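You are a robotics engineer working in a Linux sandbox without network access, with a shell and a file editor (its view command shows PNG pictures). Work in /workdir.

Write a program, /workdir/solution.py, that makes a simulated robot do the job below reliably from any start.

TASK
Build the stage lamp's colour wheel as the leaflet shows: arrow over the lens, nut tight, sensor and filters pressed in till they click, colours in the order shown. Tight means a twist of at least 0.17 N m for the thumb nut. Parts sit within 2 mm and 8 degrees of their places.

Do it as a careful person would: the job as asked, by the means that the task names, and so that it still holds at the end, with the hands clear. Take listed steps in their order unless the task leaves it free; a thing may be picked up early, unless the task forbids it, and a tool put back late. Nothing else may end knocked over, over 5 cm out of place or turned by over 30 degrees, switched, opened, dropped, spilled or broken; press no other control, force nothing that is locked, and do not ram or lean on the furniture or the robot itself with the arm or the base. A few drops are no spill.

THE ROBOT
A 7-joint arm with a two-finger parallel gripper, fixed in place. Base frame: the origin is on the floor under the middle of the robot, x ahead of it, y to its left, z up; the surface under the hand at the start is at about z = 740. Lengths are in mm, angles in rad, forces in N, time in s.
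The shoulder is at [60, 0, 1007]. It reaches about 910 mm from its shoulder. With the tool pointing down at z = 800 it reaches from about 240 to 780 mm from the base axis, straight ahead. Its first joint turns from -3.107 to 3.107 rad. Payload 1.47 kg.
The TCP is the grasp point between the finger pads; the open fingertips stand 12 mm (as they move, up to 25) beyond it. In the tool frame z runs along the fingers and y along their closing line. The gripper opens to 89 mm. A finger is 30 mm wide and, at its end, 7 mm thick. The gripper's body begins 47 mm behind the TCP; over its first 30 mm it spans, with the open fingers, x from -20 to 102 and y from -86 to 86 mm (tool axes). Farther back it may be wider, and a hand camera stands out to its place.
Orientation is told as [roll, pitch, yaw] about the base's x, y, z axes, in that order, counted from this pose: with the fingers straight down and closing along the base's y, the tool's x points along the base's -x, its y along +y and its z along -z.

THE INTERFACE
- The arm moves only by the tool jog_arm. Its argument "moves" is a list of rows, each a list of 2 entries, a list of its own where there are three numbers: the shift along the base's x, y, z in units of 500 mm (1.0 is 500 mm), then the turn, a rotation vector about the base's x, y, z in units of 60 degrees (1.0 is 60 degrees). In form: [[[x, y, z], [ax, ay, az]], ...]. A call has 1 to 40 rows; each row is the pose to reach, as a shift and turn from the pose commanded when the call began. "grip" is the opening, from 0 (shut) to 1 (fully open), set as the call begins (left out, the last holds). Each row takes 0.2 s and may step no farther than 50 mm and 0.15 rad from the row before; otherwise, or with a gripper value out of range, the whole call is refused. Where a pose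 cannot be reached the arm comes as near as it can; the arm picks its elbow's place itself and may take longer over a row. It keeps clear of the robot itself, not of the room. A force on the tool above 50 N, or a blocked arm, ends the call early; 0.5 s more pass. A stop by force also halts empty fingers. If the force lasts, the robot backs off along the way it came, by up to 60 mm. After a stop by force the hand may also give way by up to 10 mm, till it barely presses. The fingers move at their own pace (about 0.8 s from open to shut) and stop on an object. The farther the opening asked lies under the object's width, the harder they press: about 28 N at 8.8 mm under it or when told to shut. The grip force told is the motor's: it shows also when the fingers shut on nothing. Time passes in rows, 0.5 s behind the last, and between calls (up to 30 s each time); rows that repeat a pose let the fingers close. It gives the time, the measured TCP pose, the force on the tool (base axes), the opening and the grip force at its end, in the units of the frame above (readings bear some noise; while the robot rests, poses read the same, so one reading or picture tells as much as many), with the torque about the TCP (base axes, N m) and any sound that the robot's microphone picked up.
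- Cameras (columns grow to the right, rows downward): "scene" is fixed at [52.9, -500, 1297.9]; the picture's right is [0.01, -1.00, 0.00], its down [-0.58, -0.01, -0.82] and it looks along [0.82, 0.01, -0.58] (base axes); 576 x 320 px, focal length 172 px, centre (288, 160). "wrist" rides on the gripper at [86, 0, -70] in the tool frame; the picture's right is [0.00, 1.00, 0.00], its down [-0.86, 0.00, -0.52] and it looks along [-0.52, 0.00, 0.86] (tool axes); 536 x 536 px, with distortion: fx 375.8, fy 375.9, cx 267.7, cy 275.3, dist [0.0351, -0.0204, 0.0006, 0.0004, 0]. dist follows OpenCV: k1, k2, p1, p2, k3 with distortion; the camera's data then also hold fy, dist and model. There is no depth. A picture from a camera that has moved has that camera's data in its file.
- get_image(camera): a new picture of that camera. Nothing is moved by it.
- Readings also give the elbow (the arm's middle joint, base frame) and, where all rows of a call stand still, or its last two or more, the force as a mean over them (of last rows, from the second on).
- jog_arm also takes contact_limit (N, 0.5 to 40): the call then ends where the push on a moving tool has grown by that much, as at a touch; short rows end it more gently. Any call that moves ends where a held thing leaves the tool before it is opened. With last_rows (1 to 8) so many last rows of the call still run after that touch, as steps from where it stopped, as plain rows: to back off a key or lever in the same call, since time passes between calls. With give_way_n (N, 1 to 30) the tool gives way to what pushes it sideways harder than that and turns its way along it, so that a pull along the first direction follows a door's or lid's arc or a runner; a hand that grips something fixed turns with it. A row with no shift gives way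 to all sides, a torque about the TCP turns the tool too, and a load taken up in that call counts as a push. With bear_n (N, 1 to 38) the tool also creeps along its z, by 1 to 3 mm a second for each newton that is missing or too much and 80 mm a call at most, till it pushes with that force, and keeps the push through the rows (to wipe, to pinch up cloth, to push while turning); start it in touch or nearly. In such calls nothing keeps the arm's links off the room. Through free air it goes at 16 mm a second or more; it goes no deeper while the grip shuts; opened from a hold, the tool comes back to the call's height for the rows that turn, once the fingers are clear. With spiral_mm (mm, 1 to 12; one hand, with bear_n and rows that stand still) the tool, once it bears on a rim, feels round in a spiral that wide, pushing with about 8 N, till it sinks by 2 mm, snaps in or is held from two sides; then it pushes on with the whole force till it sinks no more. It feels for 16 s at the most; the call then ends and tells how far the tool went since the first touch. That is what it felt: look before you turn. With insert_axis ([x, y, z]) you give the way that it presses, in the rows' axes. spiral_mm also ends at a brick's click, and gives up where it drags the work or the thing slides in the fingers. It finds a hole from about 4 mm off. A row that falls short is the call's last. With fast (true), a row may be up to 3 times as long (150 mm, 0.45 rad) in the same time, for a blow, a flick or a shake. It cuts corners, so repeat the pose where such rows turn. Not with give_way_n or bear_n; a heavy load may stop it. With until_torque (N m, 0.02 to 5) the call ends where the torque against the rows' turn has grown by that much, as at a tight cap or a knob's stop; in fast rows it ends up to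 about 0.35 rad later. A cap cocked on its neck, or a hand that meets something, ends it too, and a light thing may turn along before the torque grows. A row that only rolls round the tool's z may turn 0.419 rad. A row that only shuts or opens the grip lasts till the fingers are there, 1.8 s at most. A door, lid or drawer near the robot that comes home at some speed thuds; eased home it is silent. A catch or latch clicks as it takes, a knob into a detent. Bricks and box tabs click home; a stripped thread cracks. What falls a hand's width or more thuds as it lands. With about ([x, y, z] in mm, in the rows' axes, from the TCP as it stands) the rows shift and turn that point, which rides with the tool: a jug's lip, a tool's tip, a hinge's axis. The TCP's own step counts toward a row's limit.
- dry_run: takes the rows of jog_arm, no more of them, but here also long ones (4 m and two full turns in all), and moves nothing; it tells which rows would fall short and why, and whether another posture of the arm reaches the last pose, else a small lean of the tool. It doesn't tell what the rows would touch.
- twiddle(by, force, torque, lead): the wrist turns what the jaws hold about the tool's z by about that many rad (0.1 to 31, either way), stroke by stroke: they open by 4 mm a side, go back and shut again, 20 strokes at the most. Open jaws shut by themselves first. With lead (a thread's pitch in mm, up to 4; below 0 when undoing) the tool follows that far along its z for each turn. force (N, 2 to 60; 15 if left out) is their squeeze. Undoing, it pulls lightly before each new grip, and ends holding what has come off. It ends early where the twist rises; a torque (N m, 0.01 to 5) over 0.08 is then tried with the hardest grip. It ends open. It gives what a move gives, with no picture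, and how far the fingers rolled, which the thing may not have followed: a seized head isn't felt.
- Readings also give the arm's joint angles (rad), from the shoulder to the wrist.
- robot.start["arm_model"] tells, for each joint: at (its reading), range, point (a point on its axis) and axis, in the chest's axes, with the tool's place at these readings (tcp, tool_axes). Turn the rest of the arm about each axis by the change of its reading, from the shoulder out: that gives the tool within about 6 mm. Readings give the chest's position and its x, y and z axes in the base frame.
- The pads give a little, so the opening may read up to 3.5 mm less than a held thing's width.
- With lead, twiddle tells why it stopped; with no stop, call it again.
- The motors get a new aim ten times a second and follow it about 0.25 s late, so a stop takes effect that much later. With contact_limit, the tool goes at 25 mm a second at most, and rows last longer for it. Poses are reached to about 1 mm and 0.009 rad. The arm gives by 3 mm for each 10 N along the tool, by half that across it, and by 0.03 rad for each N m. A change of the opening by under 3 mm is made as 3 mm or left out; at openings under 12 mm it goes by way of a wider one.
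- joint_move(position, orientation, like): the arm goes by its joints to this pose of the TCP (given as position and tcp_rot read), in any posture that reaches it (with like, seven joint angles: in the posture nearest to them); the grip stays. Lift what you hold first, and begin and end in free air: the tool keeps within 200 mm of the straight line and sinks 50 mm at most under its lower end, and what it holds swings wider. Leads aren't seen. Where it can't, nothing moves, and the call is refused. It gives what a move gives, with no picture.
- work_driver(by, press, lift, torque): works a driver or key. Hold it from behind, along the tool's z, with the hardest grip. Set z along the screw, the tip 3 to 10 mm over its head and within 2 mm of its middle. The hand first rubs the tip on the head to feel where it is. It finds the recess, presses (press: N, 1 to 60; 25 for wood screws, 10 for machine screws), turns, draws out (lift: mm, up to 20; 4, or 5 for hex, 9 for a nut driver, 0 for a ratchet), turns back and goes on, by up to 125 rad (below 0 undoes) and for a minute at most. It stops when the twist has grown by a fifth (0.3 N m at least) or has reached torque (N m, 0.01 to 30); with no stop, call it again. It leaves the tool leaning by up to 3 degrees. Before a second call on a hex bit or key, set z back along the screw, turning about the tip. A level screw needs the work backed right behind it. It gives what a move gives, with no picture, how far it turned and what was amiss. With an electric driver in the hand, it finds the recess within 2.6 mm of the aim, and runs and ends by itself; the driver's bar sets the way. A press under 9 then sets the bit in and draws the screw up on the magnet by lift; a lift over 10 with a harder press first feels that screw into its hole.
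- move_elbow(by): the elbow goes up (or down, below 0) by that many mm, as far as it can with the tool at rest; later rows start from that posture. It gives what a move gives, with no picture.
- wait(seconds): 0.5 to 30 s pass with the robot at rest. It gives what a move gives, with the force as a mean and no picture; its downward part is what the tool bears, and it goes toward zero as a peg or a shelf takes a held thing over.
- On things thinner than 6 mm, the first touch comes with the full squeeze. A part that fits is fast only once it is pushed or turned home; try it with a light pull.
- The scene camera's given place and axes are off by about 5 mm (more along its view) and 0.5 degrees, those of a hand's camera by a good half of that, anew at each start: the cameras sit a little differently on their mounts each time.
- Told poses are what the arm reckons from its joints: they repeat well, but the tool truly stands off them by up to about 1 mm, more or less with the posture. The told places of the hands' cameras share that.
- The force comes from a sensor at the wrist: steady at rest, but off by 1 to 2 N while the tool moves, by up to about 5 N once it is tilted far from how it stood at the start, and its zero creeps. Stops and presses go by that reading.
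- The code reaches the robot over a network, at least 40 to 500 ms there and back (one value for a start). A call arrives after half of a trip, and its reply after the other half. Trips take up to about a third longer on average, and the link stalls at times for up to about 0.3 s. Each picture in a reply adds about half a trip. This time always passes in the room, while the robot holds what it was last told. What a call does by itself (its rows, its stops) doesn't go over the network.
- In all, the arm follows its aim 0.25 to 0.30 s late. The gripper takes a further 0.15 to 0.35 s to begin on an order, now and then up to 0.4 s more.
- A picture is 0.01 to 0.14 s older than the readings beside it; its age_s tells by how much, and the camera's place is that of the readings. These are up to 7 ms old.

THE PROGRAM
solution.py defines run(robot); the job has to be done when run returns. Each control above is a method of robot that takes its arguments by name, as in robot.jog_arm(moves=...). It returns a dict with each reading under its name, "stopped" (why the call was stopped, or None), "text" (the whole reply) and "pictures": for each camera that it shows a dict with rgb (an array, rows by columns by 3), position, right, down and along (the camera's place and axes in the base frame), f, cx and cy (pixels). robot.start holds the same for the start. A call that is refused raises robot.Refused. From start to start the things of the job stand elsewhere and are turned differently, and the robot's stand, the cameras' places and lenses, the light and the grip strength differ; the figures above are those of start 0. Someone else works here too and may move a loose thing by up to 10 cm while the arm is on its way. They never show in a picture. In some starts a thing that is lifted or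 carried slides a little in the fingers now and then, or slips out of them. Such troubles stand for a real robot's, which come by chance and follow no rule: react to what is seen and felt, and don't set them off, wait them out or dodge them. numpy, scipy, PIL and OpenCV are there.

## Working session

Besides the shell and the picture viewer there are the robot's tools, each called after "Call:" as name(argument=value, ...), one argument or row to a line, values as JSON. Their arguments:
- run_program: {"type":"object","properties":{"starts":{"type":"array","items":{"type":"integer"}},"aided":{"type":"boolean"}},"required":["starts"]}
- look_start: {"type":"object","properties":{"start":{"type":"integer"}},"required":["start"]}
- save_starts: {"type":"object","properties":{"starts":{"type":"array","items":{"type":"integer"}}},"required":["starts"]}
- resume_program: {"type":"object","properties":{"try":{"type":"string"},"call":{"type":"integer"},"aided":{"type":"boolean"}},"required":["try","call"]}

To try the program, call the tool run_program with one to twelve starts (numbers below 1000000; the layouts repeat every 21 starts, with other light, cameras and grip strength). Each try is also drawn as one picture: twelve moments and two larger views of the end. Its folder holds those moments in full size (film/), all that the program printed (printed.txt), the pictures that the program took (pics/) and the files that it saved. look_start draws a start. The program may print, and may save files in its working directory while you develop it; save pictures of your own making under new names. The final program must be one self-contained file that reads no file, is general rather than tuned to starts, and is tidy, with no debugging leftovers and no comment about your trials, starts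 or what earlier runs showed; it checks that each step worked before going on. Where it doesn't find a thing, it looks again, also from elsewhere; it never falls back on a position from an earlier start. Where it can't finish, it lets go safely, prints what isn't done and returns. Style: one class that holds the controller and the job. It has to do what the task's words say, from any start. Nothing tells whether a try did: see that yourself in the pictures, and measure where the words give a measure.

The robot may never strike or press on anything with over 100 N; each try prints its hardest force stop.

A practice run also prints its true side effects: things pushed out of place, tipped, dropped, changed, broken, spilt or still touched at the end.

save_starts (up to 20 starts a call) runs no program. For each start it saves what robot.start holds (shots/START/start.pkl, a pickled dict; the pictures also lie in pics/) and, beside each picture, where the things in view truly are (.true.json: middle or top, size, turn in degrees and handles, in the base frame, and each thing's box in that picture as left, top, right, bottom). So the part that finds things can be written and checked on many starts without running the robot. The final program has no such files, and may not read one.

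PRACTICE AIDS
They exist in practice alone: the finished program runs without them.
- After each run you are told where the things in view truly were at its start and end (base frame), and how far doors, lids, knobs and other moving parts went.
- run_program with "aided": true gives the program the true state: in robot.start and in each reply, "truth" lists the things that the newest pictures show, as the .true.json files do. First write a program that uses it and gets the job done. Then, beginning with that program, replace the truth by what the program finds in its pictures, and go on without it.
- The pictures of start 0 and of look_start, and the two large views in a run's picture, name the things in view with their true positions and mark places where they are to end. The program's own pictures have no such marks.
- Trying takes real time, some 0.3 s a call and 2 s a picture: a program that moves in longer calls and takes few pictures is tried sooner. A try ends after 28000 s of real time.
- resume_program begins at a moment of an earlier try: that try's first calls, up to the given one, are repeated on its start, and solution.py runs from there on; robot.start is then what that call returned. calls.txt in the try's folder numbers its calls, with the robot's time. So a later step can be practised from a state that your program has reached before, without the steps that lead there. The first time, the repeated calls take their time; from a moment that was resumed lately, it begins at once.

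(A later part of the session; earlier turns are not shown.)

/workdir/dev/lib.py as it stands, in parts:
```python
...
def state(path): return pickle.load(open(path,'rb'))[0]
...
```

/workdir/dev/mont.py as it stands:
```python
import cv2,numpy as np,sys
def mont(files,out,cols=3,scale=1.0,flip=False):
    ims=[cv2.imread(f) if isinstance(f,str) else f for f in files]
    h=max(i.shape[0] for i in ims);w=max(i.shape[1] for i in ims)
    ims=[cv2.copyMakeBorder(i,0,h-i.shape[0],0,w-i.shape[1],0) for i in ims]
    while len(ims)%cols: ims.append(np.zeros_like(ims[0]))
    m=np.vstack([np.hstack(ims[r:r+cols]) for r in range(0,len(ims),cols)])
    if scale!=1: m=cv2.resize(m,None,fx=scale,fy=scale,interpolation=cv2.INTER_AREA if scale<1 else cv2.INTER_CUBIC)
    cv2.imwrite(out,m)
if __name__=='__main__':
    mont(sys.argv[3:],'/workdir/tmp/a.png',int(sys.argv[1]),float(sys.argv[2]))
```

```bash
cd /workdir && cat src/b_vision.py
```

```text
# ---------------------------------------------------------------- pictures

def make_view(picture, mount, gap):
    """A wrist picture with its camera's place, corrected by the mount's error."""
    u, _, v = np.linalg.svd(np.array([picture[k] for k in ("right", "down", "along")], float).T)
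    view = SimpleNamespace(
        rgb=picture["rgb"], told_place=np.array(picture["position"], float), told_axes=u @ v,
        focal=np.array([picture["f"], picture.get("fy", picture["f"])]), gap=gap,
        middle=np.array([picture["cx"], picture["cy"]]),
        lens=np.array(picture.get("dist", np.zeros(5)), float))
    view.smooth = cv2.GaussianBlur(view.rgb.astype(np.float32), (0, 0), 0.7)
    set_mount(view, mount)
    mask_fingers(view)
    view.table = table_colour(view)
    return view


def set_mount(view, mount):
    """The mount's error is a shift (mm) and a turn (mrad) in the camera's axes."""
    view.place = view.told_place + view.told_axes @ mount[:3]
    view.axes = view.told_axes @ turn(mount[3:] / 1000)


def tool_frame(view):
    """The tool's place and axes when the picture was taken."""
    axes = view.told_axes @ CAMERA_AXES.T
    return view.told_place - axes @ CAMERA_PLACE, axes


def project(view, points):
    c = (np.asarray(points, float) - view.place) @ view.axes
    depth = np.maximum(c[..., 2], 1e-3)
    x, y, k = c[..., 0] / depth, c[..., 1] / depth, view.lens
    r = np.minimum(x * x + y * y, 2.0)
    gain = 1 + r * (k[0] + r * (k[1] + r * k[4]))
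    return view.middle + view.focal * np.stack(
        [x * gain + 2 * k[2] * x * y + k[3] * (r + 2 * x * x),
         y * gain + 2 * k[3] * x * y + k[2] * (r + 2 * y * y)], axis=-1)


def silhouette(view, points):
    mask = np.zeros(view.rgb.shape[:2], np.uint8)
    pixels = np.clip(project(view, points), -4000, 4000).astype(np.int32)
    return cv2.fillConvexPoly(mask, cv2.convexHull(pixels), 1)


def mask_fingers(view, margin=1.0):
    """Notes which pixels show the scene rather than the fingers."""
    place, axes = tool_frame(view)
    view.clear = np.ones(view.rgb.shape[:2], np.uint8)
    section = [(-margin, margin), (7.5 + margin, margin), (11 + margin, -12), (14 + margin, -42),
               (45, -52), (-margin, -65)]
    for side in (-1, 1):
        corners = [[x, side * (view.gap / 2 + y), tip_length(view.gap) + z]
                   for x in (-15 - margin, 15 + margin) for y, z in section]
        view.clear &= 1 - silhouette(view, np.array(corners) @ axes.T + place)
    view.clear[:3], view.clear[-3:], view.clear[:, :3], view.clear[:, -3:] = 0, 0, 0, 0


def sample(view, points, image=None):
    """What the picture shows at these points of the room."""
    pixels = project(view, points).astype(np.float32)
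    flat = pixels.reshape(-1, pixels.shape[-2], 2)
    image = view.smooth if image is None else image
    values = cv2.remap(image, flat[..., 0], flat[..., 1], cv2.INTER_LINEAR)
    return values.reshape(pixels.shape[:-1] + image.shape[2:])


def grid(centre, z, size, step):
    """A level square of size by size points; rows run along y and columns along x."""
    ticks = (np.arange(size) - size // 2) * step
    x, y = np.meshgrid(centre[0] + ticks, centre[1] + ticks)
    return np.dstack([x, y, np.full_like(x, z)])


def edge_field(view, points):
    """Edge directions on a grid, as complex numbers of doubled angle and length up to one."""
    image = np.sqrt(sample(view, points) + 10)
    gx, gy = (cv2.Sobel(image, cv2.CV_32F, *order) / 8 for order in ((1, 0), (0, 1)))
    field = ((gx + 1j * gy) ** 2).mean(axis=2)
    clear = cv2.erode(sample(view, points, view.clear), np.ones((3, 3), np.uint8))
    return field / (np.abs(field) + 0.12 ** 2) * clear


def match_outline(view, outline, base, centre, size, step, yaws=(0.0,), count=1):
    """The best poses of an outline standing at height base, each with a score up to one."""
    levels = np.round(outline[:, 2] / 6)
    spectra = {k: fft.fft2(edge_field(view, grid(centre, base + outline[levels == k, 2].mean(),
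                                                 size, step))) for k in set(levels)}
    best, best_yaw = np.full((size, size), -1.0), np.zeros((size, size))
    for yaw in yaws:
        spin = np.exp(1j * yaw)
        cells = (outline[:, 0] + 1j * outline[:, 1]) * spin / step
        rows, columns = np.rint(cells.imag).astype(int), np.rint(cells.real).astype(int)
        normals = ((outline[:, 3] + 1j * outline[:, 4]) * spin) ** 2
        total = 0
        for k, spectrum in spectra.items():
            stamp = np.zeros((size, size), np.complex64)
            np.add.at(stamp, (rows[levels == k], columns[levels == k]), normals[levels == k])
            total = total + spectrum * np.conj(fft.fft2(stamp))
        score = fft.ifft2(total).real / len(outline)
        best_yaw[score > best] = yaw
        best = np.maximum(best, score)
    found = []
    for _ in range(count):
        row, column = np.unravel_index(best.argmax(), best.shape)
        x, y = np.asarray(centre[:2]) + (np.array([column, row]) - size // 2) * step
        found.append((best[row, column], np.array([x, y, base, best_yaw[row, column]])))
        cv2.circle(best, (int(column), int(row)), int(12 / step), -1.0, -1)
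    return found


def find_edges(view, points, normals, tangents, signs, reach):
    """For each edge point: the nearest strong edge in the picture, its normal, and if it was seen."""
    pixels = project(view, points)
    along = project(view, points + 0.1 * tangents) - pixels
    across = along[:, ::-1] * [1, -1] / (np.linalg.norm(along, axis=1, keepdims=True) + 1e-9)
    across *= np.sign(((project(view, points + 0.1 * normals) - pixels) * across).sum(1))[:, None]
    offsets = np.arange(-reach - 1, reach + 1.01, 0.5)
    line = (pixels[:, None] + offsets[:, None] * across[:, None]).astype(np.float32)
    profile = cv2.remap(view.smooth, line[..., 0], line[..., 1], cv2.INTER_CUBIC)
    clear = cv2.remap(view.clear, line[..., 0], line[..., 1], cv2.INTER_NEAREST)
    slope, offsets = profile[:, 2:] - profile[:, :-2], offsets[1:-1]
    strength = np.where(signs[:, None] == 0, np.sqrt((slope ** 2).mean(2)), slope.mean(2) * signs[:, None])
    inner = strength[:, 1:-1]
    peaks = (inner >= strength[:, 2:]) & (inner > strength[:, :-2]) & (clear[:, 2:-2] > 0)
    merit = np.where(peaks, inner * np.exp(-0.5 * (offsets[1:-1] / reach) ** 2), 0)
    row, k = np.arange(len(points)), merit.argmax(1) + 1
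    a, b, c = strength[row, k - 1], strength[row, k], strength[row, k + 1]
    shift = offsets[k] + 0.25 * (a - c) / np.minimum(a - 2 * b + c, -1e-6)
    visible = clear[:, clear.shape[1] // 2] > 0
    return pixels + shift[:, None] * across, across, visible & (merit.max(1) > 2.5), visible


def solve(misfit, start, prior, spread, scale):
    """Robust least squares; the unknowns are drawn to a prior with the given spreads."""
    values = np.array(start, float)
    for _ in range(3):
        errors = misfit(values)
        weights = 1 / np.sqrt(1 + (errors / scale) ** 2)
        slopes = np.array([(misfit(values + d) - errors) * 1e4 for d in np.eye(len(values)) * 1e-4]).T
        values -= np.linalg.lstsq(np.vstack([slopes * weights[:, None], np.diag(1 / spread)]),
                                  np.r_[errors * weights, (values - prior) / spread], rcond=None)[0]
    return values


def fit_outline(view, outline, frame, start, spread, reaches=(6, 4, 2.5, 2), solids=()):
    """Fits the unknowns of frame(unknowns) -> (origin, axes) so that the outline lies on the edges.

    Solids are point sets in the part's frame that hide what lies behind and below them.
    Gives the unknowns, the share of visible edge points that agree, and the edges that were used.
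    """
    values = prior = np.array(start, float)
    for reach in reaches:
        origin, axes = frame(values)
        points, normals = outline[:, :3] @ axes.T + origin, outline[:, 3:6] @ axes.T
        tangents = np.cross(UP, outline[:, 3:6]) @ axes.T
        edges, across, seen, visible = find_edges(view, points, normals, tangents, outline[:, 6], reach)
        for solid in solids:
            behind = sample(view, points, silhouette(view, solid[:, :3] @ axes.T + origin)) > 0
            visible &= ~(behind & (outline[:, 2] < solid[:, 2].max() - 1))
        seen &= visible
        used = SimpleNamespace(points=outline[seen, :3], edges=edges[seen], across=across[seen])
        if seen.sum() < 12:
            return values, 0.0, used
        values = solve(lambda v: edge_misfit(view, used, *frame(v)), values, prior, np.array(spread), reach / 4)
    agree = (np.abs(edge_misfit(view, used, *frame(values))) < 1.2).sum()
    return values, agree / max(visible.sum(), 0.35 * len(outline)), used


def with_sides(view, shape, origin, axes):
    """A shape's outline together with those of its lower edges that face the camera."""
    if shape not in SIDES:
        return OUTLINES[shape]
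    sides, towards = SIDES[shape], (view.place - origin) @ axes
    return np.vstack([OUTLINES[shape], sides[sides[:, 3:5] @ towards[:2] > 0.55 * np.linalg.norm(towards[:2])]])


def edge_misfit(view, used, origin, axes):
    return ((project(view, used.points @ axes.T + origin) - used.edges) * used.across).sum(1)


def level_frame(pose):
    return pose[:3], turn(UP * pose[3])


# ---------------------------------------------------------------- colours

def table_colour(view):
    """The commonest near-grey of middle brightness."""
    pixels = view.smooth[::4, ::4][view.clear[::4, ::4] > 0]
    grey = pixels[(np.ptp(pixels, axis=1) < 0.3 * pixels.max(1)) & (pixels.min(1) > 35) & (pixels.min(1) < 185)]
    return np.median(grey if len(grey) else pixels, axis=0)


def tint(colours):
    """Hue (degrees), saturation and brightness of colours that are given relative to the table's."""
    hsv = cv2.cvtColor(np.asarray(colours, np.float32).reshape(-1, 1, 3), cv2.COLOR_RGB2HSV)
    return np.moveaxis(hsv.reshape(np.shape(colours)), -1, 0)


def ring_colours(view, pose, radii, height):
    """The visible colours on circles about a pose, relative to the table's."""
    points = np.vstack([circle(r, height, step=1.5)[:, :3] for r in radii]) + pose[:3]
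    colours = sample(view, points)[sample(view, points, view.clear) > 0]
    return colours / view.table if len(colours) else np.ones((1, 3))


def table_like(colours):
    """Which of these relative colours could be the table's, in light or in shade."""
    _, saturation, brightness = tint(colours)
    return (saturation < 0.17) & (brightness > 0.5) & (brightness < 1.55)


def filter_name(colour):
    hue, saturation, _ = tint(colour)
    name = min(HUES, key=lambda n: abs((hue - HUES[n] + 180) % 360 - 180))
    return "pink" if name == "red" and saturation < 0.36 else name


def round_part_name(view, kind, pose):
    """The part's name if the colours at this pose are those of its kind, else None."""
    radius, bore, height = ROUND[kind]
    rim = np.median(ring_colours(view, pose, [(radius + bore) / 2], height), axis=0)
    hue, saturation, brightness = tint(rim)
    inside = tint(np.median(ring_colours(view, pose, [0.3 * bore, 0.5 * bore], height), axis=0))[2]
    if kind == "filter":
        return filter_name(rim) if saturation > 0.14 and brightness > 0.9 and inside > 0.25 else None
    fits = dict(barrel=saturation < 0.2 and brightness > 1.1,
                collar=saturation < 0.45 and brightness < 1.05 and inside < 0.5 * brightness,
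                nut=20 < hue < 60 and saturation > 0.18 and inside < 0.5 * brightness)
    return kind if fits[kind] else None


def shape_of(name):
    return "filter" if name in WHEEL else name


def detect(view, shape, base, centre, span):
    """Parts of one shape that stand at height base within a square: (score, name, pose) each."""
    step = {"plate": 2.5, "disc": 2.0, "sensor": 1.5}.get(shape, 1.0)
    size = fft.next_fast_len(int(span / step))
    outline, found = OUTLINES[shape], []
    if shape in ROUND:
        for score, pose in match_outline(view, outline, base, centre, size, step, count=14):
            name = score > 0.66 and round_part_name(view, shape, pose)
            if name:
                found.append((score, name, pose))
    elif shape == "sensor":
        yaws = np.radians(np.arange(0, 360, 6))
        for score, pose in match_outline(view, outline, base, centre, size, step, yaws, count=8):
            for pose[3] in (pose[3], pose[3] + PI):
                plug, board = (tint(sample(view, carry(grid((x, 0), 13, 5, 2.5), pose)).mean((0, 1)) / view.table)
                               for x in (-17, 6))
                if score > 0.55 and 115 < board[0] < 170 and board[1] > 0.15 and plug[2] < 0.8 * board[2]:
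                    found.append((score, shape, pose.copy()))
    else:
        yaws = np.radians(np.arange(0, 360, 3 if shape == "plate" else 4))
        score, pose = match_outline(view, outline, base, centre, size, step, yaws)[0]
        if score > 0.42:
            found.append((score, shape, pose))
    return found


def arrow_yaw(view, pose):
    """The disc's yaw, of the nine that fit its holes, at which the arrow's place is the darkest."""
    yaws = pose[3] + np.arange(9) * 2 * PI / 9
    spots = [carry(grid((0, 31.5), DISC_TOP, 3, 1.5), np.r_[pose[:3], yaw]) for yaw in yaws]
    light = np.array([sample(view, s).mean() if sample(view, s, view.clear).all() else np.nan for s in spots])
    if np.isnan(light).all() or np.nanmin(light) > 0.65 * np.nanmedian(light):
        return None
    return yaws[np.nanargmin(light)]


MAP_CENTRE, MAP_SIZE, MAP_STEP = (550.0, 100.0), 360, 4.0


def map_table(views, z):
    """Where the table is bare, and the leaflet's lower edge as (middle, normal, half length)."""
    points = grid(MAP_CENTRE, z, MAP_SIZE, MAP_STEP)
    bare, border = np.zeros((2, MAP_SIZE, MAP_SIZE), bool)
    for view in views:
        colours, clear = sample(view, points) / view.table, sample(view, points, view.clear) > 0
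        _, saturation, brightness = tint(colours)
        grey = table_like(colours) & clear
        white = ((saturation < 0.17) & (brightness > 1.45) & clear).astype(np.uint8)
        white = cv2.morphologyEx(cv2.morphologyEx(white, cv2.MORPH_CLOSE, np.ones((2, 2))),
                                 cv2.MORPH_OPEN, np.ones((5, 5)))
        bare |= cv2.morphologyEx((grey & (white == 0)).astype(np.uint8), cv2.MORPH_OPEN, np.ones((3, 3))) > 0
        border |= (white > 0) & (cv2.erode(white, np.ones((3, 3))) == 0) & (cv2.erode(
            clear.astype(np.uint8), np.ones((5, 5))) > 0)
    spots, best = points[border][:, :2], (0, None, None)
    for angle in np.radians(np.arange(-50, 50, 1.0)):
        depths = spots @ heading(angle)[:2]
        counts, bins = np.histogram(depths, np.arange(300, 1300, 3.0))
        counts = np.convolve(counts, [1, 1, 1], "same")
        best = max(best, (counts.max(), angle, bins[counts.argmax()] + 1.5), key=lambda b: b[0])
    count, angle, depth = best
    if count < 40:
        return bare, None
    normal, side = heading(angle)[:2], heading(angle + PI / 2)[:2]
    along = spots[np.abs(spots @ normal - depth) < 6] @ side
    middles = np.arange(along.min(), along.max() + 1, 2.0)
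    votes = (np.abs(along - middles[:, None]) < LEAFLET_HALF + 3).sum(1)
    middles = middles[votes >= votes.max() - 2]
    return bare, (normal * (depth - 4) + side * middles.mean(), normal, LEAFLET_HALF + np.ptp(middles) / 2)
```

```bash
cd /workdir && cat src/c_arm.py src/d_see.py
```

```text
# ---------------------------------------------------------------- the controller and the job

class ColourWheelBuilder:
    """Drives the arm, keeps track of the parts and builds the wheel."""

    def __init__(self, robot):
        self.robot = robot
        self.model = robot.start["arm_model"]
        self.chest = np.array(robot.start["chest position"], float)
        self.shoulder = self.chest + self.model["point"][0]
        self.heard = ""
        self.held = None
        self.note(robot.start)
        self.aim = (self.place, self.axes)
        self.mount = np.zeros(6)
        self.table = 740.0
        self.bare = self.leaflet = None
        self.parts = {}
        self.fitted = []
        self.upright = False

    # ------------------------------------------------------------ the arm's model

    def azimuth(self, place):
        return np.arctan2(place[1] - self.shoulder[1], place[0] - self.shoulder[0])

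    def radius(self, place):
        return np.hypot(*(place[:2] - self.shoulder[:2]))

    def polar(self, azimuth, radius, height):
        return np.r_[self.shoulder[:2], self.table + height] + radius * heading(azimuth)

    def split(self, place, axes):
        """The tool's yaw, unwound as the last joint's range needs it, and its swing from upright."""
        swing = np.cross(-UP, axes[:, 2])
        size = np.linalg.norm(swing)
        swing *= np.arctan2(size, -axes[2, 2]) / max(size, 1e-12)
        level = turn(-swing) @ axes @ TOOL_DOWN
        azimuth = self.azimuth(place)
        return azimuth + (np.arctan2(level[1, 0], level[0, 0]) - azimuth) % (2 * PI), swing

    def forward(self, joints):
        """The tool's place and axes at these joint angles, with each joint's point and axis."""
        model, axes, origin, points, lines = self.model, np.eye(3), self.chest, [], []
        for point, line, change in zip(np.array(model["point"]), np.array(model["axis"]), joints - model["at"]):
            points.append(origin + axes @ point)
            lines.append(axes @ line)
            axes = axes @ turn(line * change)
            origin = points[-1] - axes @ point
        return origin + axes @ model["tcp"], axes @ np.array(model["tool_axes"]).T, np.array(points), np.array(lines)

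    def posture(self, place, axes):
        """Elbow-up joint angles for a pose, or None unless they are well inside the arm's ranges."""
        yaw, swing = self.split(place, axes)
        azimuth, free = self.azimuth(place), [0, 1, 3, 4, 5, 6]
        outward = swing @ heading(azimuth - PI / 2)
        joints = np.array([azimuth, 0.5, 0, 1.7, 0, 0.9 - 1.3 * outward, PI + azimuth - yaw])
        for _ in range(40):
            at, at_axes, points, lines = self.forward(joints)
            error = np.r_[(place - at) / 300, cv2.Rodrigues(axes @ at_axes.T)[0].ravel()]
            if np.abs(error).max() < 2e-3:
                inside = 0.66 < joints[3] < 2.95 and abs(joints[4]) < 1.3 and abs(joints[6]) < 2.62
                return joints if inside and abs(joints[1]) < 1.9 and joints[5] > -1.5 else None
            slopes = np.vstack([np.cross(lines, at - points).T / 300, lines.T])[:, free]
            change = np.linalg.solve(slopes.T @ slopes + 1e-3 * np.eye(6), slopes.T @ error)
            joints[free] += change * min(1.0, 0.4 / np.abs(change).max())
        return None

    def reaches(self, *poses):
        return all(self.posture(*pose) is not None for pose in poses)

    def clearance(self, points, without=None):
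        """The least distance of these points from the known things on the table."""
        posts, gaps = [], []
        for name, pose in self.parts.items():
            if name == without or name in self.fitted or (self.held and name == self.held.name):
                continue
            if name == "plate":
                local = (points - pose[:3]) @ turn(UP * pose[3])
                gaps.append(np.max([np.abs(local[:, 0] - 13.5) - 99, np.abs(local[:, 1] - 10) - 70,
                                    local[:, 2] - PLATE_TOP], axis=0).min())
                own = [(0, 0, 6, SHAFT_TOP), (0, 0, 29, FLANGE_TOP), (0, LENS_Y, 22, 36), (SOCKET_X, 0, 17, 18)]
                own += [(SOCKET_X, 0, 11, 59)] * ("sensor" in self.fitted)
                own += [(0, 0, 71, FLANGE_TOP + 14), (0, 0, 16, SHAFT_TOP)] * ("disc" in self.fitted)
            elif name == "disc":
                own = [(0, 0, 71, DISC_TOP), (0, 0, 16, HUB_TOP)]
            elif name == "sensor":
                own = [(0, 0, 12, SENSOR_LENGTH)] if self.upright else [(x, 0, 13, 14) for x in (-18, 0, 18)]
            else:
                own = [(0, 0, *ROUND[shape_of(name)][::2])]
            posts += [(*carry([x, y, top], pose), radius) for x, y, radius, top in own]
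        for x, y, top, radius in posts:
            gaps.append(np.maximum(np.hypot(points[:, 0] - x, points[:, 1] - y) - radius, points[:, 2] - top).min())
        if self.leaflet:
            middle, normal, half = self.leaflet
            offset, height = points[:, :2] - middle, points[:, 2] - self.table
            gaps.append(np.max([height * np.sin(LEAFLET_LEAN) - offset @ normal * np.cos(LEAFLET_LEAN),
                                np.abs(offset @ [-normal[1], normal[0]]) - half,
                                height - LEAFLET_HEIGHT], axis=0).min() - 5)
        return min(gaps, default=100.0)

    def hand_clearance(self, place, axes, gap, without=None):
        return self.clearance(hand_points(gap) @ axes.T + place, without)

    # ------------------------------------------------------------ moving

    def note(self, reply):
        self.reply = reply
        self.place = np.array(reply["position"], float)
        self.axes = Rotation.from_euler("xyz", reply["tcp_rot"]).as_matrix() @ TOOL_DOWN
        self.joints = np.array(reply["joint angles"], float)
        self.force = np.array(reply["contact_force"], float)
        self.gap = reply["finger_gap"]
        self.heard += str(reply.get("heard") or "")
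        if self.held and self.gap < self.held.gap - 4:
            name, self.held, self.aim = self.held.name, None, (self.place, self.axes)
            if name != "disc":
                self.parts[name] = np.r_[self.place[:2], self.table, 0.0]
            raise Mishap(f"the {name} slipped out of the fingers")

    def between(self, start, end, step):
        """Poses on the straight way from start to end, the end included."""
        (yaw, swing), (end_yaw, end_swing) = self.split(*start), self.split(*end)
        angle = abs(end_yaw - yaw) + np.linalg.norm(end_swing - swing)
        count = int(np.ceil(max(np.linalg.norm(end[0] - start[0]) / step, angle / 0.135, 1)))
        return [(start[0] + (end[0] - start[0]) * t,
                 turn(swing + (end_swing - swing) * t) @ tool(yaw + (end_yaw - yaw) * t))
                for t in np.arange(1, count + 1) / count]

    def move(self, place, axes=None, step=45.0, **options):
        """Goes straight to a pose; tells whether it got there."""
        poses = self.between(self.aim, (np.array(place, float), self.aim[1] if axes is None else axes), step)
        for first in range(0, len(poses), 20):
            part, (origin, origin_axes) = poses[first:first + 20], self.aim
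            rows = [[((p - origin) / 500).tolist(), (turn_of(a @ origin_axes.T) * 3 / PI).tolist()] for p, a in part]
            self.note(self.robot.jog_arm(moves=rows, **options))
            place, axes = part[-1]
            if self.reply["stopped"]:
                way = place - origin
                place = origin + way * np.clip((self.place - origin) @ way / max(way @ way, 1e-9), 0, 1)
            off, twist = self.place - place, turn_of(self.axes @ axes.T)
            self.aim = (place + off * (np.abs(off) > 1.0), self.axes if np.abs(twist).max() > 0.012 else axes)
            if self.reply["stopped"] or np.abs(off).max() > 12 or np.abs(twist).max() > 0.08:
                return False
        return True

    def settle(self, place):
        """Corrects the aim until what the tool carries is where it would be with the TCP at this place."""
        for _ in range(2):
            tip = self.held.origin if self.held else np.array([0, 0, tip_length(self.gap)])
            off = place + self.aim[1] @ tip - self.place - self.axes @ tip
            if np.abs(off[:2]).max() < 0.65:
                break
            self.move(self.aim[0] + off * (np.abs(off) > 0.6))
            self.aim = (np.array(place, float), self.aim[1])

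    def rise(self, height):
        return self.move(self.aim[0] + UP * height)

    def set_gap(self, gap):
        self.note(self.robot.jog_arm(moves=[[[0, 0, 0], [0, 0, 0]]], grip=float(np.clip((gap + 0.4) / 88.8, 0, 1))))

    def nudge(self, shift, count, **options):
        """Shifts the aim in even rows, for moves in contact, where the tool stands off its aim."""
        rows = [[(np.array(shift) * k / count / 500).tolist(), [0, 0, 0]] for k in range(1, count + 1)]
        self.note(self.robot.jog_arm(moves=rows, **options))
        self.aim = (self.place, self.axes)

    def swing_to(self, place, axes):
        """Goes to a pose high over the table by the joints, into the elbow-up posture."""
        joints = self.posture(place, axes)
        self.note(self.robot.joint_move(
            position=place.tolist(), orientation=Rotation.from_matrix(axes @ TOOL_DOWN).as_euler("xyz").tolist(),
            like=joints.tolist()))
        self.aim = (self.place, self.axes)

    def travel(self, place, axes, gap=None):
        """Goes to a pose over the things on the table: up, across and down."""
        body = hand_points(max(self.gap, gap or 0))
        if self.held:
            body = np.vstack([body, self.held.hull @ self.held.axes.T + self.held.origin])
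        start = self.aim
        for level in np.arange(min(start[0][2], place[2], self.table + 320), self.table + 330, 12.0):
            ends = [(np.r_[p[:2], max(p[2], level)], a) for p, a in (start, (place, axes))]
            way = [body @ a.T + p for p, a in self.between(*ends, 15.0)]
            if self.clearance(np.vstack(way)) > 14 and np.vstack(way)[:, 2].min() > self.table + 14:
                break
        if ends[0][0][2] > start[0][2] + 1:
            self.move(*ends[0])
        options = {} if gap is None else dict(grip=float(np.clip((gap + 0.4) / 88.8, 0, 1)))
        arrived = self.move(*ends[1], **options)
        if arrived and ends[1][0][2] > place[2] + 1:
            arrived = self.move(place, axes)
        return arrived

    # ------------------------------------------------------------ finding things

    def look(self):
        return make_view(self.robot.get_image(camera="wrist")["pictures"]["wrist"], self.mount, self.gap)

    def take_in(self, views, shapes=("plate", "disc", "sensor", *ROUND)):
        """Notes the loose parts that these views show; a place can hold one part only."""
        found = []
        for view in views:
            distance = (self.table - view.place[2]) / view.axes[2, 2]
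            for shape in shapes:
                found += [(*f, view) for f in detect(view, shape, self.table, view.place + view.axes[:, 2] * distance,
                                                     1.75 * distance)]
        taken = {}
        for score, name, pose, view in sorted(found, key=lambda f: -f[0]):
            if name in taken or name in self.fitted or any(
                    np.linalg.norm(pose[:2] - other[:2]) < {"plate": 55, "disc": 60}.get(n, 22) for n, other in taken.items()):
                continue
            if name == "disc":
                pose[3] = arrow_yaw(view, pose) or pose[3]
            taken[name] = pose
        self.parts.update(taken)
        return taken

    def survey_views(self, stations):
        views = []
        for azimuth, radius, height, lean in sorted(stations, reverse=bool(self.azimuth(self.place) > 0.2)):
            place, axes = self.polar(azimuth, radius, height), tool(azimuth + PI, lean)
            if self.place[2] > self.table + 230 and not views:
                self.swing_to(place, axes)
            else:
                self.travel(place, axes, gap=89)
            views.append(self.look())
        return views

    def calibrate(self):
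        """Finds how the camera sits on its mount from views of the plate taken from all round."""
        centre = carry([20, 10, 0], self.parts["plate"])
        views = []
        for yaw, ahead, aside, height in ((2.2, 15, 35, 150), (0.75, 30, -40, 200), (-0.75, 0, -35, 135),
                                          (-2.2, 25, 40, 185)):
            axes = tool(self.azimuth(centre) + PI + yaw)
            self.travel(centre + UP * height - axes @ [ahead, aside, 0], axes)
            views.append(self.look())
        poses, outline = [], np.vstack([RING, SOCKET, MOTOR])
        for view in views:
            hits = detect(view, "plate", self.table, centre, 480)
            if not hits:
                return False
            pose, share, view.used = fit_outline(view, outline, level_frame, hits[0][2], [20, 20, 8, 0.3],
                                                 (8, 6, 4, 3), [MOTOR_BODY])
            poses.append(pose)

        def misfit(values):
            for view in views:
                set_mount(view, values[4:])
            return np.concatenate([edge_misfit(view, view.used, *level_frame(values)) for view in views])

        values = prior = np.r_[np.mean(poses, axis=0)[:2], self.table, poses[0][3], np.zeros(6)]
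        spread = np.array([20, 20, 0.01, 0.3, 1, 1, 2, 1.5, 1.5, 1.5])
        for scale in (3.0, 1.0, 0.5):
            values = solve(misfit, values, prior, spread, scale)
            misfit(values)
            shares = []
            for view in views:
                _, share, view.used = fit_outline(view, outline, level_frame, values[:4], np.full(4, 1e-6),
                                                  (2 + scale,), [MOTOR_BODY])
                shares.append(share)
        values = solve(misfit, values, prior, spread, 0.5)
        if min(shares) < 0.55:
            return False
        self.parts["plate"], self.mount = values[:4], values[4:]
        return True

    def free_spots(self, radius, near):
        """Places within easy reach with bare table all round, the nearest to a place first."""
        points = grid(MAP_CENTRE, self.table, MAP_SIZE, MAP_STEP)
        room = cv2.distanceTransform(self.bare.astype(np.uint8), cv2.DIST_L2, 5) * MAP_STEP
        spots = [p for p in points[::5, ::5][room[::5, ::5] > radius]
                 if 400 < self.radius(p) < 620 and -0.8 < self.azimuth(p) < 1.1]
        for spot in sorted(spots, key=lambda p: np.linalg.norm(p[:2] - near[:2])):
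            footprint = np.vstack([circle(r, 0, step=8)[:, :3] for r in np.linspace(0, radius, 5)]) + spot
            if self.clearance(footprint) > 0:
                yield spot

    def feel_table(self):
        """Touches a bare place to learn the table's height."""
        spot = next(self.free_spots(45, self.parts["plate"]), None)
        if spot is None:
            return
        self.travel(spot + UP * 45, tool(self.azimuth(spot) + PI), gap=30)
        if not self.move(spot + UP * 10, step=2, contact_limit=2):
            height = self.place[2] - tip_length(self.gap)
            if abs(height - self.table) < 12:
                self.table = height
                for pose in self.parts.values():
                    pose[2] = height
        self.rise(25)

    def prepare(self):
        views = self.survey_views(SURVEY)
        self.take_in(views)
        self.bare, self.leaflet = map_table(views, self.table)
        self.feel_table()
        self.set_gap(89)
        if not self.calibrate():
            raise RuntimeError("the camera could not be checked against the plate")
        for view in views:
            set_mount(view, self.mount)
            mask_fingers(view)
        plate = self.parts["plate"]
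        self.take_in(views)
        self.parts["plate"] = plate
        self.bare, self.leaflet = map_table(views, self.table)
```

```bash
cd /workdir && cat src/e_hand.py
```

```text
    # ------------------------------------------------------------ taking and setting down

    def shape(self, name):
        return "upright" if name == "sensor" and self.upright else shape_of(name)

    def twist(self, place, axes):
        """How far the last joint has to stand from the middle of its range."""
        return abs(self.split(place, axes)[0] - self.azimuth(place) - PI)

    def choose_grip(self, name, grips, suits=None):
        """The roomiest, most upright grip that the arm can reach, or None."""
        pose, rated = self.parts[name], []
        for grip in grips:
            place, axes = grip_pose(pose, grip)
            twist = self.twist(place, axes)
            if twist > (0.9 if grip.lean else 2.5):
                continue
            for spare in (8.0, 4.0):
                room = self.hand_clearance(place, axes, grip.width + 2 * spare, without=name)
                merit = min(room, 6) + 0.4 * spare - twist * (0.7 + 6 * grip.lean) - 8 * bool(grip.lean) - 5 * grip.lean
                if room > 0.5:
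                    rated.append((merit, grip.width + 2 * spare, grip, place, axes))
        for _, opening, grip, place, axes in sorted(rated, key=lambda r: -r[0]):
            if self.reaches((place, axes), (hover(place, axes), axes)) and (suits is None or suits(grip)):
                grip.opening = opening
                return grip
        return None

    def locate(self, name, view, span=260):
        """Measures a loose part's pose in a close view; tells whether the part was seen."""
        shape, pose = self.shape(name), self.parts[name]
        if shape != "upright":
            hits = [hit for hit in detect(view, shape, self.table, pose, span) if hit[1] == name]
            if not hits:
                return False
            pose = max(hits, key=lambda hit: hit[0])[2]
        if shape == "disc":
            pose[3] = arrow_yaw(view, pose) or pose[3]
        outline = with_sides(view, shape, *level_frame(pose)) if shape == "upright" else OUTLINES[shape]
        pose, share, _ = fit_outline(view, outline, level_frame, pose, [5, 5, 1e-3, 1e-3 if shape in ROUND else 0.2])
        self.debug("locate", name, pose, share)
        if share > 0.4:
            self.parts[name] = pose
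        return share > 0.4

    def pick(self, name, grips, suits=None):
        """Takes a part by one of these grips. Gives the grip, or None where none of them can be used."""
        for _ in range(6):
            grip = self.choose_grip(name, grips, suits)
            if grip is None:
                return None
            expected = self.parts[name]
            place, axes = grip_pose(expected, grip)
            self.travel(hover(place, axes), axes, gap=grip.opening)
            if not self.locate(name, self.look()):
                raise Mishap(f"the {name} is not where it was")
            pose = self.parts[name]
            if np.linalg.norm(pose[:2] - expected[:2]) > 6 or (
                    self.shape(name) not in ROUND and abs(wrap(pose[3] - expected[3])) > 0.2):
                continue
            if self.shape(name) in ROUND:
                pose[3] = expected[3]
            place, axes = grip_pose(pose, grip)
            above = place + UP * (HULLS[self.shape(name)][:, 2].max() - grip.point[2] + 6)
            self.move(above, axes)
            self.settle(above)
            if not self.move(place, step=4, contact_limit=5):
                self.rise(30)
                raise Mishap(f"something is in the way at the {name}")
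            self.set_gap(grip.width - 10)
            if abs(self.gap - grip.width + 1) > 3.5:
                self.set_gap(grip.opening)
                self.rise(30)
                raise Mishap(f"the fingers missed the {name}")
            origin, own_axes = level_frame(pose)
            origin = (origin - self.place) @ self.axes * [1, 0, 1]
            self.held = SimpleNamespace(name=name, origin=origin, axes=self.axes.T @ own_axes, grip=grip,
                                        hull=HULLS[self.shape(name)], gap=self.gap)
            self.debug("held", origin)
            self.rise(20)
            return grip
        raise Mishap(f"the {name} does not stay in one place")

    def tool_for(self, pose):
        """The tool's place and axes that bring the held part to a pose."""
        origin, own_axes = level_frame(pose)
        axes = own_axes @ self.held.axes.T
        return origin - axes @ self.held.origin, axes

    def release(self, spare=8.0):
        self.held = None
        self.set_gap(self.gap + 2 * spare)

    def set_down(self, pose):
        """Lowers the held part onto the table and lets go."""
        name, (place, axes) = self.held.name, self.tool_for(pose)
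        self.travel(place + UP * 20, axes)
        self.move(place - UP * 6, step=2, contact_limit=3)
        self.debug("set down", self.place - place)
        self.parts[name] = np.array(pose, float)
        self.release()
        self.move(hover(self.aim[0], axes))

    def find_room(self, yaw, then=None):
        """A pose on bare table for the held part, turned by yaw from the arm's line.

        The hand must have room to put it there, and then to take it by another grip.
        """
        size = np.abs(self.held.hull[:, :2]).max()
        for spot in self.free_spots(max(size + 20, 45), self.place):
            pose = np.r_[spot, self.azimuth(spot) + yaw]
            poses = [self.tool_for(pose)] + ([grip_pose(pose, then)] if then else [])
            if all(self.hand_clearance(*p, self.gap + 20) > 15 and self.reaches(p, (hover(*p), p[1])) for p in poses):
                return pose
        raise Mishap(f"there is no room for the {self.held.name}")

    def bring_near(self, name):
        """Moves a part to a free place where it can be taken from straight above."""
        grip = self.pick(name, grips_on(self.shape(name), LEANS))
        if grip is None:
            raise Mishap(f"the {name} cannot be reached")
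        self.set_down(self.find_room(PI - grip.yaw))

    def stand_sensor(self):
        """Takes the lying sensor one step on: within reach, in line with the arm, or up on its plug."""
        if self.pick("sensor", [TIPPING_GRIP], lambda g: self.twist(*grip_pose(self.parts["sensor"], g)) < 0.2):
            held = self.held
            held.origin, held.axes = held.origin + held.axes @ STANDING_ORIGIN, held.axes @ STANDING_AXES
            held.hull, self.upright = HULLS["upright"], True
            self.set_down(self.find_room(0.0))
        elif self.pick("sensor", grips_on("sensor", [0.0]), lambda g: abs(wrap(g.yaw)) < 2):
            self.set_down(self.find_room(PI, TIPPING_GRIP))
        else:
            self.bring_near("sensor")
```

```bash
cd /workdir && cat src/f_job.py src/z_run.py dev/devtail.py dev/full.py dev/lg.sh dev/cut.sh dev/vm.py dev/lib.py
```

```text
    # ------------------------------------------------------------ the job

    def seat(self, name):
        """The pose in which a part is home."""
        plate = self.parts["plate"]
        if name in WHEEL:
            return np.r_[carry(HOLES[name], self.parts["disc"]), 0.0]
        point = dict(barrel=(0, LENS_Y, PLATE_TOP), sensor=(SOCKET_X, 0, PLATE_TOP), disc=(0, 0, FLANGE_TOP),
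                     collar=(0, 0, FLANGE_TOP + HUB_TOP), nut=(0, 0, FLANGE_TOP + HUB_TOP + 9))[name]
        return np.r_[carry(point, plate), plate[3]]

    def final_yaw(self, name, grip):
        """The tool's yaw at the seat, or None where the wrist cannot turn that far."""
        seat = self.seat(name)
        middle = self.azimuth(seat) + PI
        if name in ("sensor", "disc"):
            yaws = [seat[3] + grip.yaw]
        elif name in WHEEL:
            outward = seat[:2] - self.parts["disc"][:2]
            yaws = np.arctan2(outward[1], outward[0]) + np.array([-PI / 2, PI / 2])
        elif name == "barrel":
            yaws = seat[3] + np.array([-PI / 2, PI / 2])
        else:
            yaws = [middle]
        yaw = min(yaws, key=lambda y: abs(wrap(y - middle)))
        return yaw if abs(wrap(yaw - middle)) < 2.3 else None

    def fetch(self, name):
        """Gets a part into the hand, held from straight above."""
        for _ in range(6):
            if self.shape(name) == "sensor":
                self.stand_sensor()
            elif self.pick(name, grips_on(self.shape(name), [0.0]), lambda g: self.final_yaw(name, g) is not None):
                return
            else:
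                self.bring_near(name)
        raise Mishap(f"the {name} cannot be taken from above")

    def wheel_outline(self):
        """The mounted disc as it looks now: its rim, its empty holes and the filters in the others."""
        outline = [DISC_FACE]
        for name, (x, y, _) in HOLES.items():
            if name in self.fitted:
                outline.append(OUTLINES["filter"][::2] + [x, y, 0, 0, 0, 0, 0])
            else:
                outline.append(circle(HOLE_RADIUS, DISC_TOP, x, y, sign=1, step=3))
        solids = [HULLS["filter"] + HOLES[name] for name in WHEEL if name in self.fitted]
        tall = HUB_TOP + 9 * ("collar" in self.fitted) + 15 * ("nut" in self.fitted)
        return np.vstack(outline), solids + [np.vstack([circle(16, z, step=8) for z in (DISC_TOP, tall)])]

    def track_base(self, view):
        """Measures the plate, or the disc once it is mounted. Gives how far it had moved."""
        mounted = "disc" in self.fitted
        name = "disc" if mounted else "plate"
        outline, solids = self.wheel_outline() if mounted else (PLATE_MARKS, [MOTOR_BODY])
        known = self.parts[name]
        pose, share, _ = fit_outline(view, outline, level_frame, known, [5, 5, 1e-3, 0.2], solids=solids)
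        self.debug("base", pose, share)
        if share < 0.4:
            raise Mishap(f"the {name} is not where it was")
        self.parts[name] = pose

    def measure_held(self, view):
        """Measures how the part sits in the fingers, and blanks it out of the view."""
        held, (place, axes) = self.held, tool_frame(view)
        shape = self.shape(held.name)
        close = SimpleNamespace(**{**vars(view), "clear": view.clear if shape == "disc" else np.ones_like(view.clear)})
        spin = 1e-3 if shape in ROUND else 2.0

        def frame(v):
            return place + axes @ (held.origin + v[:3]), axes @ turn(v[3:] / 100) @ held.axes

        outline = with_sides(view, shape, *frame(np.zeros(6)))
        values, share, _ = fit_outline(close, outline, frame, np.zeros(6), [1, 1, 1e-3, 1e-3, 1e-3, spin], (4, 2.5, 2))
        self.debug("in hand", values[:2], round(share, 2))
        if share < 0.6 or np.abs(values).max() > 1.5:
            fits = [fit_outline(close, outline, frame, [x, 0, z, 0, 0, 0], [2, 1, 2, 0.5, 5, spin], (10, 6, 4, 2.5, 2))
                    for x, z in ((0, 0), (4, 0), (-4, 0), (0, 4), (8, 0), (-8, 0), (0, 8))]
            values, share, _ = max(fits, key=lambda f: f[1])
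            self.debug("SLID", values, share)
        if share < 0.55:
            raise Mishap(f"the {held.name} sits askew in the fingers")
        held.origin, held.axes = held.origin + values[:3], turn(values[3:] / 100) @ held.axes
        view.clear &= 1 - silhouette(view, (held.hull @ held.axes.T + held.origin) @ axes.T + place)

    def seat_tool(self, name):
        """The tool's pose with the held part at its seat."""
        seat, grip = self.seat(name), self.held.grip
        if self.shape(name) in ROUND:
            seat[3] = self.final_yaw(name, grip) - grip.yaw
        return self.tool_for(seat)

    def insert(self, name):
        """Lowers the held part onto its seat."""
        seat = self.seat(name)[2] - self.table
        on_shaft = name in ("disc", "collar", "nut")
        entry = SHAFT_TOP if on_shaft else dict(barrel=RING_TOP, sensor=SOCKET_TOP).get(name, FLANGE_TOP + DISC_TOP)
        over = UP * ((150 if on_shaft else 112) - seat)
        short = dict(nut=7.0, sensor=2.5).get(name, 2.5 if name in WHEEL else 1.5)
        for _ in range(3):
            place, axes = self.seat_tool(name)
            self.travel(place + over - axes[:, 0] * (95 if name == "disc" else 10), axes)
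            view = self.look()
            self.measure_held(view)
            self.track_base(view)
            place, axes = self.seat_tool(name)
            self.move(place + over, axes)
            self.move(place + UP * (entry - seat + 4))
            self.settle(place + UP * (entry - seat + 4))
            for limit in (3, 6):
                self.move(np.r_[self.aim[0][:2], place[2] - 3], step=1.5, contact_limit=limit)
                self.debug("touch", name, self.place - place)
                if self.place[2] - place[2] <= short:
                    break
            else:
                self.nudge([0, 0, 0], 5, bear_n=6, spiral_mm=3)
                self.move(self.place, axes)
                self.debug("spiral", self.place - place, self.reply["stopped"])
            if self.place[2] - place[2] <= short:
                return
            self.move(place + over)
        raise Mishap(f"the {name} does not go into its place")

    def press(self, name):
        """Presses a part from above, harder and harder, until it clicks."""
        top = self.seat(name)[:3] + UP * HULLS[self.shape(name)][:, 2].max()
        gap = 13 if name in WHEEL else 0
        above = top + UP * (tip_length(gap) + 7)
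        self.move(np.r_[self.aim[0][:2], above[2]])
        self.set_gap(gap)
        self.settle(above)
        self.move(above - UP * 10, step=1.5, contact_limit=3)
        idle, inward, leant, force = self.force, -heading(self.azimuth(top)), np.zeros(3), 0
        while "snap" not in self.heard and force < 38:
            # The arm's give would push the fingers outwards as the force grows.
            shift = 1.3 * inward + 0.2 * (self.force - idle) * [1, 1, 0]
            force, leant = min(force + 6.5, 38), leant + shift
            self.nudge(shift, 5, bear_n=force)
        if "snap" not in self.heard:
            self.nudge(-3 * UP, 3)
        proud = self.place[2] - tip_length(self.gap) - top[2]
        self.debug("press", name, force, proud, self.heard, leant, self.force)
        self.nudge(UP * 0.6 * force - leant, 3)
        self.rise(12)
        if "snap" not in self.heard or abs(proud) > 2:
            raise Mishap(f"the {name} did not click")

    def withstands(self, torque):
        """Turns the nut on with the hardest grip; tells whether the twist rose to this torque."""
        self.set_gap(0)
        rows = [[[0, 0, 0], [0, 0, -0.0175 * k * 3 / PI]] for k in range(1, 31)]
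        self.note(self.robot.jog_arm(moves=rows, until_torque=torque))
        self.aim = (self.place, self.axes)
        risen = "torque" in (self.reply["stopped"] or "")
        self.set_gap(36)
        return risen

    def tighten(self):
        """Runs the nut down its thread and tightens it."""
        self.held, rolled = None, 0.0
        while rolled < 70:
            self.note(self.robot.twiddle(by=20 if rolled < 40 else 6, force=15, torque=TIGHT, lead=1.0))
            self.aim = (self.place, self.axes)
            rolled += max(self.reply["fingers rolled"], 5.0)
            if (self.reply["stopped"] or rolled > 40) and (self.withstands(TIGHT) or self.withstands(TIGHT_ENOUGH)):
                return
        raise Mishap("the nut does not get tight")

    def check(self, name):
        """Looks whether a part sits in its place."""
        seat, shape = self.seat(name), self.shape(name)
        self.move(np.r_[self.aim[0][:2], self.table + (175 if name in ("disc", "collar", "nut") else 150)], grip=0.8)
        view = self.look()
        pose, share, _ = fit_outline(view, OUTLINES[shape], level_frame, seat, [5, 5, 1e-3, 1e-3 if shape in ROUND else 0.2])
        self.debug("check", name, pose - seat, share)
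        self.parts[name] = pose

    def fit(self, name):
        self.fetch(name)
        self.heard = ""
        self.insert(name)
        if name == "nut":
            self.tighten()
        else:
            self.release(3.0 if name in WHEEL else 6.0)
        if name == "sensor" or name in WHEEL:
            self.press(name)
        self.check(name)
        self.fitted.append(name)

    def search(self, name):
        """Looks for a loose part: over the place where it was last, then over the whole table."""
        last = self.parts[name]
        stations = [(self.azimuth(last), np.clip(self.radius(last) - 60, 400, 620), 260, 0.6)]
        for group in (stations, SURVEY):
            views = self.survey_views(group)
            if name in self.take_in(views, ("disc", "sensor", *ROUND)):
                return
        raise RuntimeError(f"{name} lost")

    def recover(self, name):
        if self.held:
            self.set_down(self.find_room(PI - self.held.grip.yaw))
        self.upright = False if name == "sensor" else self.upright
        self.move(np.r_[self.aim[0][:2], max(self.aim[0][2], self.table + 150)], grip=1.0)
        self.search(name)

    def build(self):
        if self.bare is None:
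            self.prepare()
        for name in STEPS:
            for attempt in range(4):
                if name in self.fitted:
                    break
                try:
                    self.fit(name)
                except Mishap as mishap:
                    self.debug("MISHAP", mishap)
                    print(mishap)
                    self.recover(name)
        self.rise(100)


def run(robot):
    ColourWheelBuilder(robot).build()


# ======================= development only =======================
import pickle, time, os
np.set_printoptions(precision=2, suppress=True, linewidth=200)
NAMES={'lens barrel':'barrel','clamp collar':'collar','thumb nut':'nut','motor plate':'plate','wheel disc':'disc','wheel sensor':'sensor'}
class Spy:
    def __init__(s,r,n=0): s.r=r; s.n=n; s.start=r.start; s.T={}; s.t=0; s.log=open('log.txt','w')
    def __getattr__(s,k):
        f=getattr(s.r,k)
        def g(**kw):
            o=f(**kw); s.n+=1
            for x in o.get('truth') or []: s.T[NAMES.get(x['name'],x['name'].split()[0])]=x
            if k=='get_image':
                pickle.dump(dict(pic=o['pictures'][kw['camera']],gap=s.gap,truth=o.get('truth')),open('v%03d.pkl'%s.n,'wb')); print('#%d image'%s.n,file=s.log)
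            elif k!='dry_run':
                s.t=o['clock']; s.gap=o['finger_gap']
                known={'stopped','text','clock','position','tcp_rot','contact_force','mean force','moment','finger_gap','grasp_force','joint angles','elbow',"joints allow a turn about the tool's z of",'chest position','chest axes','truth','pictures'}
                extra={a:b for a,b in o.items() if a not in known}
                lines=[l for l in o['text'].split('\n') if l.split(':')[0] not in known and l.split(':')[0] not in extra and l!=o['stopped']]
                opt={a:(round(b,2) if isinstance(b,float) else b) for a,b in kw.items() if a not in('moves','position','orientation','like')}
                print('#%d %.0fs %s%s %s p%s r%s F%s gap %s/%s q%s %s %s %s'%(s.n,s.t,k[:5],len(kw.get('moves',[])) or '',opt or '',o['position'],o['tcp_rot'],o['contact_force'],o['finger_gap'],o['grasp_force'],np.round(o['joint angles'],1),(o['stopped'] or '')[:130],extra or '',lines or ''),file=s.log)
            s.log.flush()
            return o
        return g
def say(b,*a):
    print('#%d %.0fs'%(b.robot.n,b.robot.t),*a,file=b.robot.log); b.robot.log.flush()
def save(b,tag):
    pickle.dump(({k:v for k,v in b.__dict__.items() if k not in('robot','reply')},b.robot.n),open(f'state_{tag}.pkl','wb')); say(b,'STATE',tag)
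def restore(robot,path):
    st,n=pickle.load(open(path,'rb')); b=ColourWheelBuilder.__new__(ColourWheelBuilder); b.__dict__.update(st); b.robot=Spy(robot,n); b.robot.gap=b.gap; return b
def start(robot):
    r=Spy(robot); r.gap=88.8; return ColourWheelBuilder(r)
def trace(*names):
    for name in names:
        def mk(f,name):
            def g(self,*a,**k):
                say(self,'>',name,*[x for x in a if isinstance(x,(str,int,float))]); r=f(self,*a,**k)
                say(self,'<',name,r if not isinstance(r,(SimpleNamespace,dict,list)) else (list(r) if isinstance(r,dict) else '..')); return r
            return g
        setattr(ColourWheelBuilder,name,mk(getattr(ColourWheelBuilder,name),name))
ColourWheelBuilder.debug=lambda self,*a: say(self,*a)
def _after(name,tag):
    f=getattr(ColourWheelBuilder,name)
    def g(self,*a): r=f(self,*a); save(self,tag(*a)); return r
    setattr(ColourWheelBuilder,name,g)
_after('prepare',lambda:'prep'); _after('fit',lambda n:n)
trace('fit','bring_near','set_down','recover')
def run(robot):
    start(robot).build()
#!/bin/bash
# summary lines of a run's log
for r in "$@"; do d=$(ls -d /workdir/runs/$r*); echo "== $d"; grep -v -E '^#[0-9]+ ([0-9]+s (jog_a|joint|twidd|< |STATE|held|> fit)|image)' $d/log.txt | cut -c1-170; tail -5 $d/printed.txt; done
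#!/bin/bash
# cut.sh run from to
awk -v a=$2 -v b=$3 '{n=substr($1,2)+0; if(n>=a&&n<=b)print}' $(ls -d /workdir/runs/$1*)/log.txt | sed -E "s/stopped in row ([0-9]+): ([^;{]{0,45})[^{]*(\{.stopped[^}]*\})?/STOP\1 \2/; s/'contact_limit'/lim/; s/jog_a/j/" | cut -c1-${4:-200}
import sys; exec(open('/workdir/dev/lib.py').read())
# vm.py run cols scale n...
run=glob.glob('/workdir/runs/'+sys.argv[1]+'*')[0]
ims=[]
for n in sys.argv[4:]:
    d=pickle.load(open(f'{run}/v{int(n):03d}.pkl','rb')); im=np.ascontiguousarray((255*(d['pic']['rgb'][...,::-1]/255)**0.8).astype(np.uint8)); cv2.putText(im,n,(5,25),0,0.9,(0,255,255),2); ims.append(im)
show(ims,int(sys.argv[2]),float(sys.argv[3]))
import sys,pickle,glob,os,re
os.environ['OMP_NUM_THREADS']='1'
sys.path.insert(0,'/workdir/dev')
exec(''.join(open(f).read() for f in sorted(glob.glob('/workdir/src/*.py'))))
from mont import mont
np.set_printoptions(precision=2,suppress=True,linewidth=200)
def state(path): return pickle.load(open(path,'rb'))[0]
def vw(run,n,mount):
    d=pickle.load(open(f'/workdir/runs/{run}/v{n:03d}.pkl','rb')); v=make_view(d['pic'],mount,d['gap']); v.truth=d['truth']; return v
def crop(view,pts,half=None,size=500,gamma=0.7):
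    px=project(view,pts); c=(px.min(0)+px.max(0))/2; half=half or np.ptp(px,axis=0).max()/2+12; k=size/(2*half)
    M=np.array([[k,0,-(c[0]-half)*k],[0,k,-(c[1]-half)*k]])
    im=cv2.warpAffine((255*(view.rgb[...,::-1]/255)**gamma).astype(np.uint8),M,(size,size),flags=cv2.INTER_CUBIC)
    for p in px@M[:,:2].T+M[:,2]: cv2.circle(im,(int(round(p[0]*8)),int(round(p[1]*8))),8,(0,0,255),-1,cv2.LINE_AA,3)
    return im
def show(ims,cols=3,scale=1): mont(ims,'/workdir/tmp/a.png',cols,scale)
```

```bash
cd /workdir && ls runs | tail -30; ls runs/016*start4* | head -50; nproc; free -g; cat > tmp/m.py <<'E'
exec(open('/workdir/dev/lib.py').read())
for d in sorted(glob.glob('/workdir/runs/01[4-9]*')):
    try: s=state(d+'/state_prep.pkl'); print(d,s['mount'],s['table'],s['parts']['plate'])
    except Exception as e: print(d,e)
E
python3 tmp/m.py
```

```text
002_start1
003_start0
004_start0
005_start0
006_start0
007_start1
007_start2
007_start3
007_start4
007_start5
007_start6
008_start2
009_start2
010_start2
011_start2
012_start2
013_start2
014_start2
015_start2
016_start0
016_start1
016_start3
016_start4
calls.txt
film
film.png
log.txt
pics
printed.txt
solution.py
state_barrel.pkl
state_blue.pkl
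state_collar.pkl
state_disc.pkl
state_green.pkl
state_nut.pkl
state_orange.pkl
state_pink.pkl
state_prep.pkl
state_purple.pkl
state_red.pkl
state_sensor.pkl
state_teal.pkl
state_yellow.pkl
v002.pkl
v004.pkl
v006.pkl
v008.pkl
v016.pkl
v018.pkl
v020.pkl
v022.pkl
v024.pkl
v033.pkl
v035.pkl
v042.pkl
v052.pkl
v054.pkl
v065.pkl
v079.pkl
v086.pkl
v108.pkl
v110.pkl
v123.pkl
v130.pkl
v139.pkl
v141.pkl
v148.pkl
v154.pkl
v156.pkl
v162.pkl
v176.pkl
v178.pkl
2
               total        used        free      shared  buff/cache   available
Mem:               3           0           3           0           0           3
Swap:              0           0           0
/workdir/runs/014_start2 [-2.5  -0.49  7.75 -0.94 -1.65  7.5 ] 739.6803318323445 [574.9   98.02 739.68   4.61]
/workdir/runs/015_start2 [Errno 2] No such file or directory: '/workdir/runs/015_start2/state_prep.pkl'
/workdir/runs/016_start0 [-0.58  0.63 -1.6   0.44 -2.96 -2.13] 739.7979508626944 [612.76 192.84 739.8    3.17]
/workdir/runs/016_start1 [ 1.57  2.37 -6.95 -1.58  1.23  2.22] 739.5803318323444 [619.77  17.34 739.58   4.88]
/workdir/runs/016_start3 [ 0.66  3.07 -1.29  0.87  0.41 -0.74] 740.1635382117009 [381.92  69.03 740.16   5.35]
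/workdir/runs/016_start4 [ 0.36  2.98 -3.79 -1.71  1.21  0.3 ] 739.4803318323444 [466.51 171.14 739.48   1.12]
```

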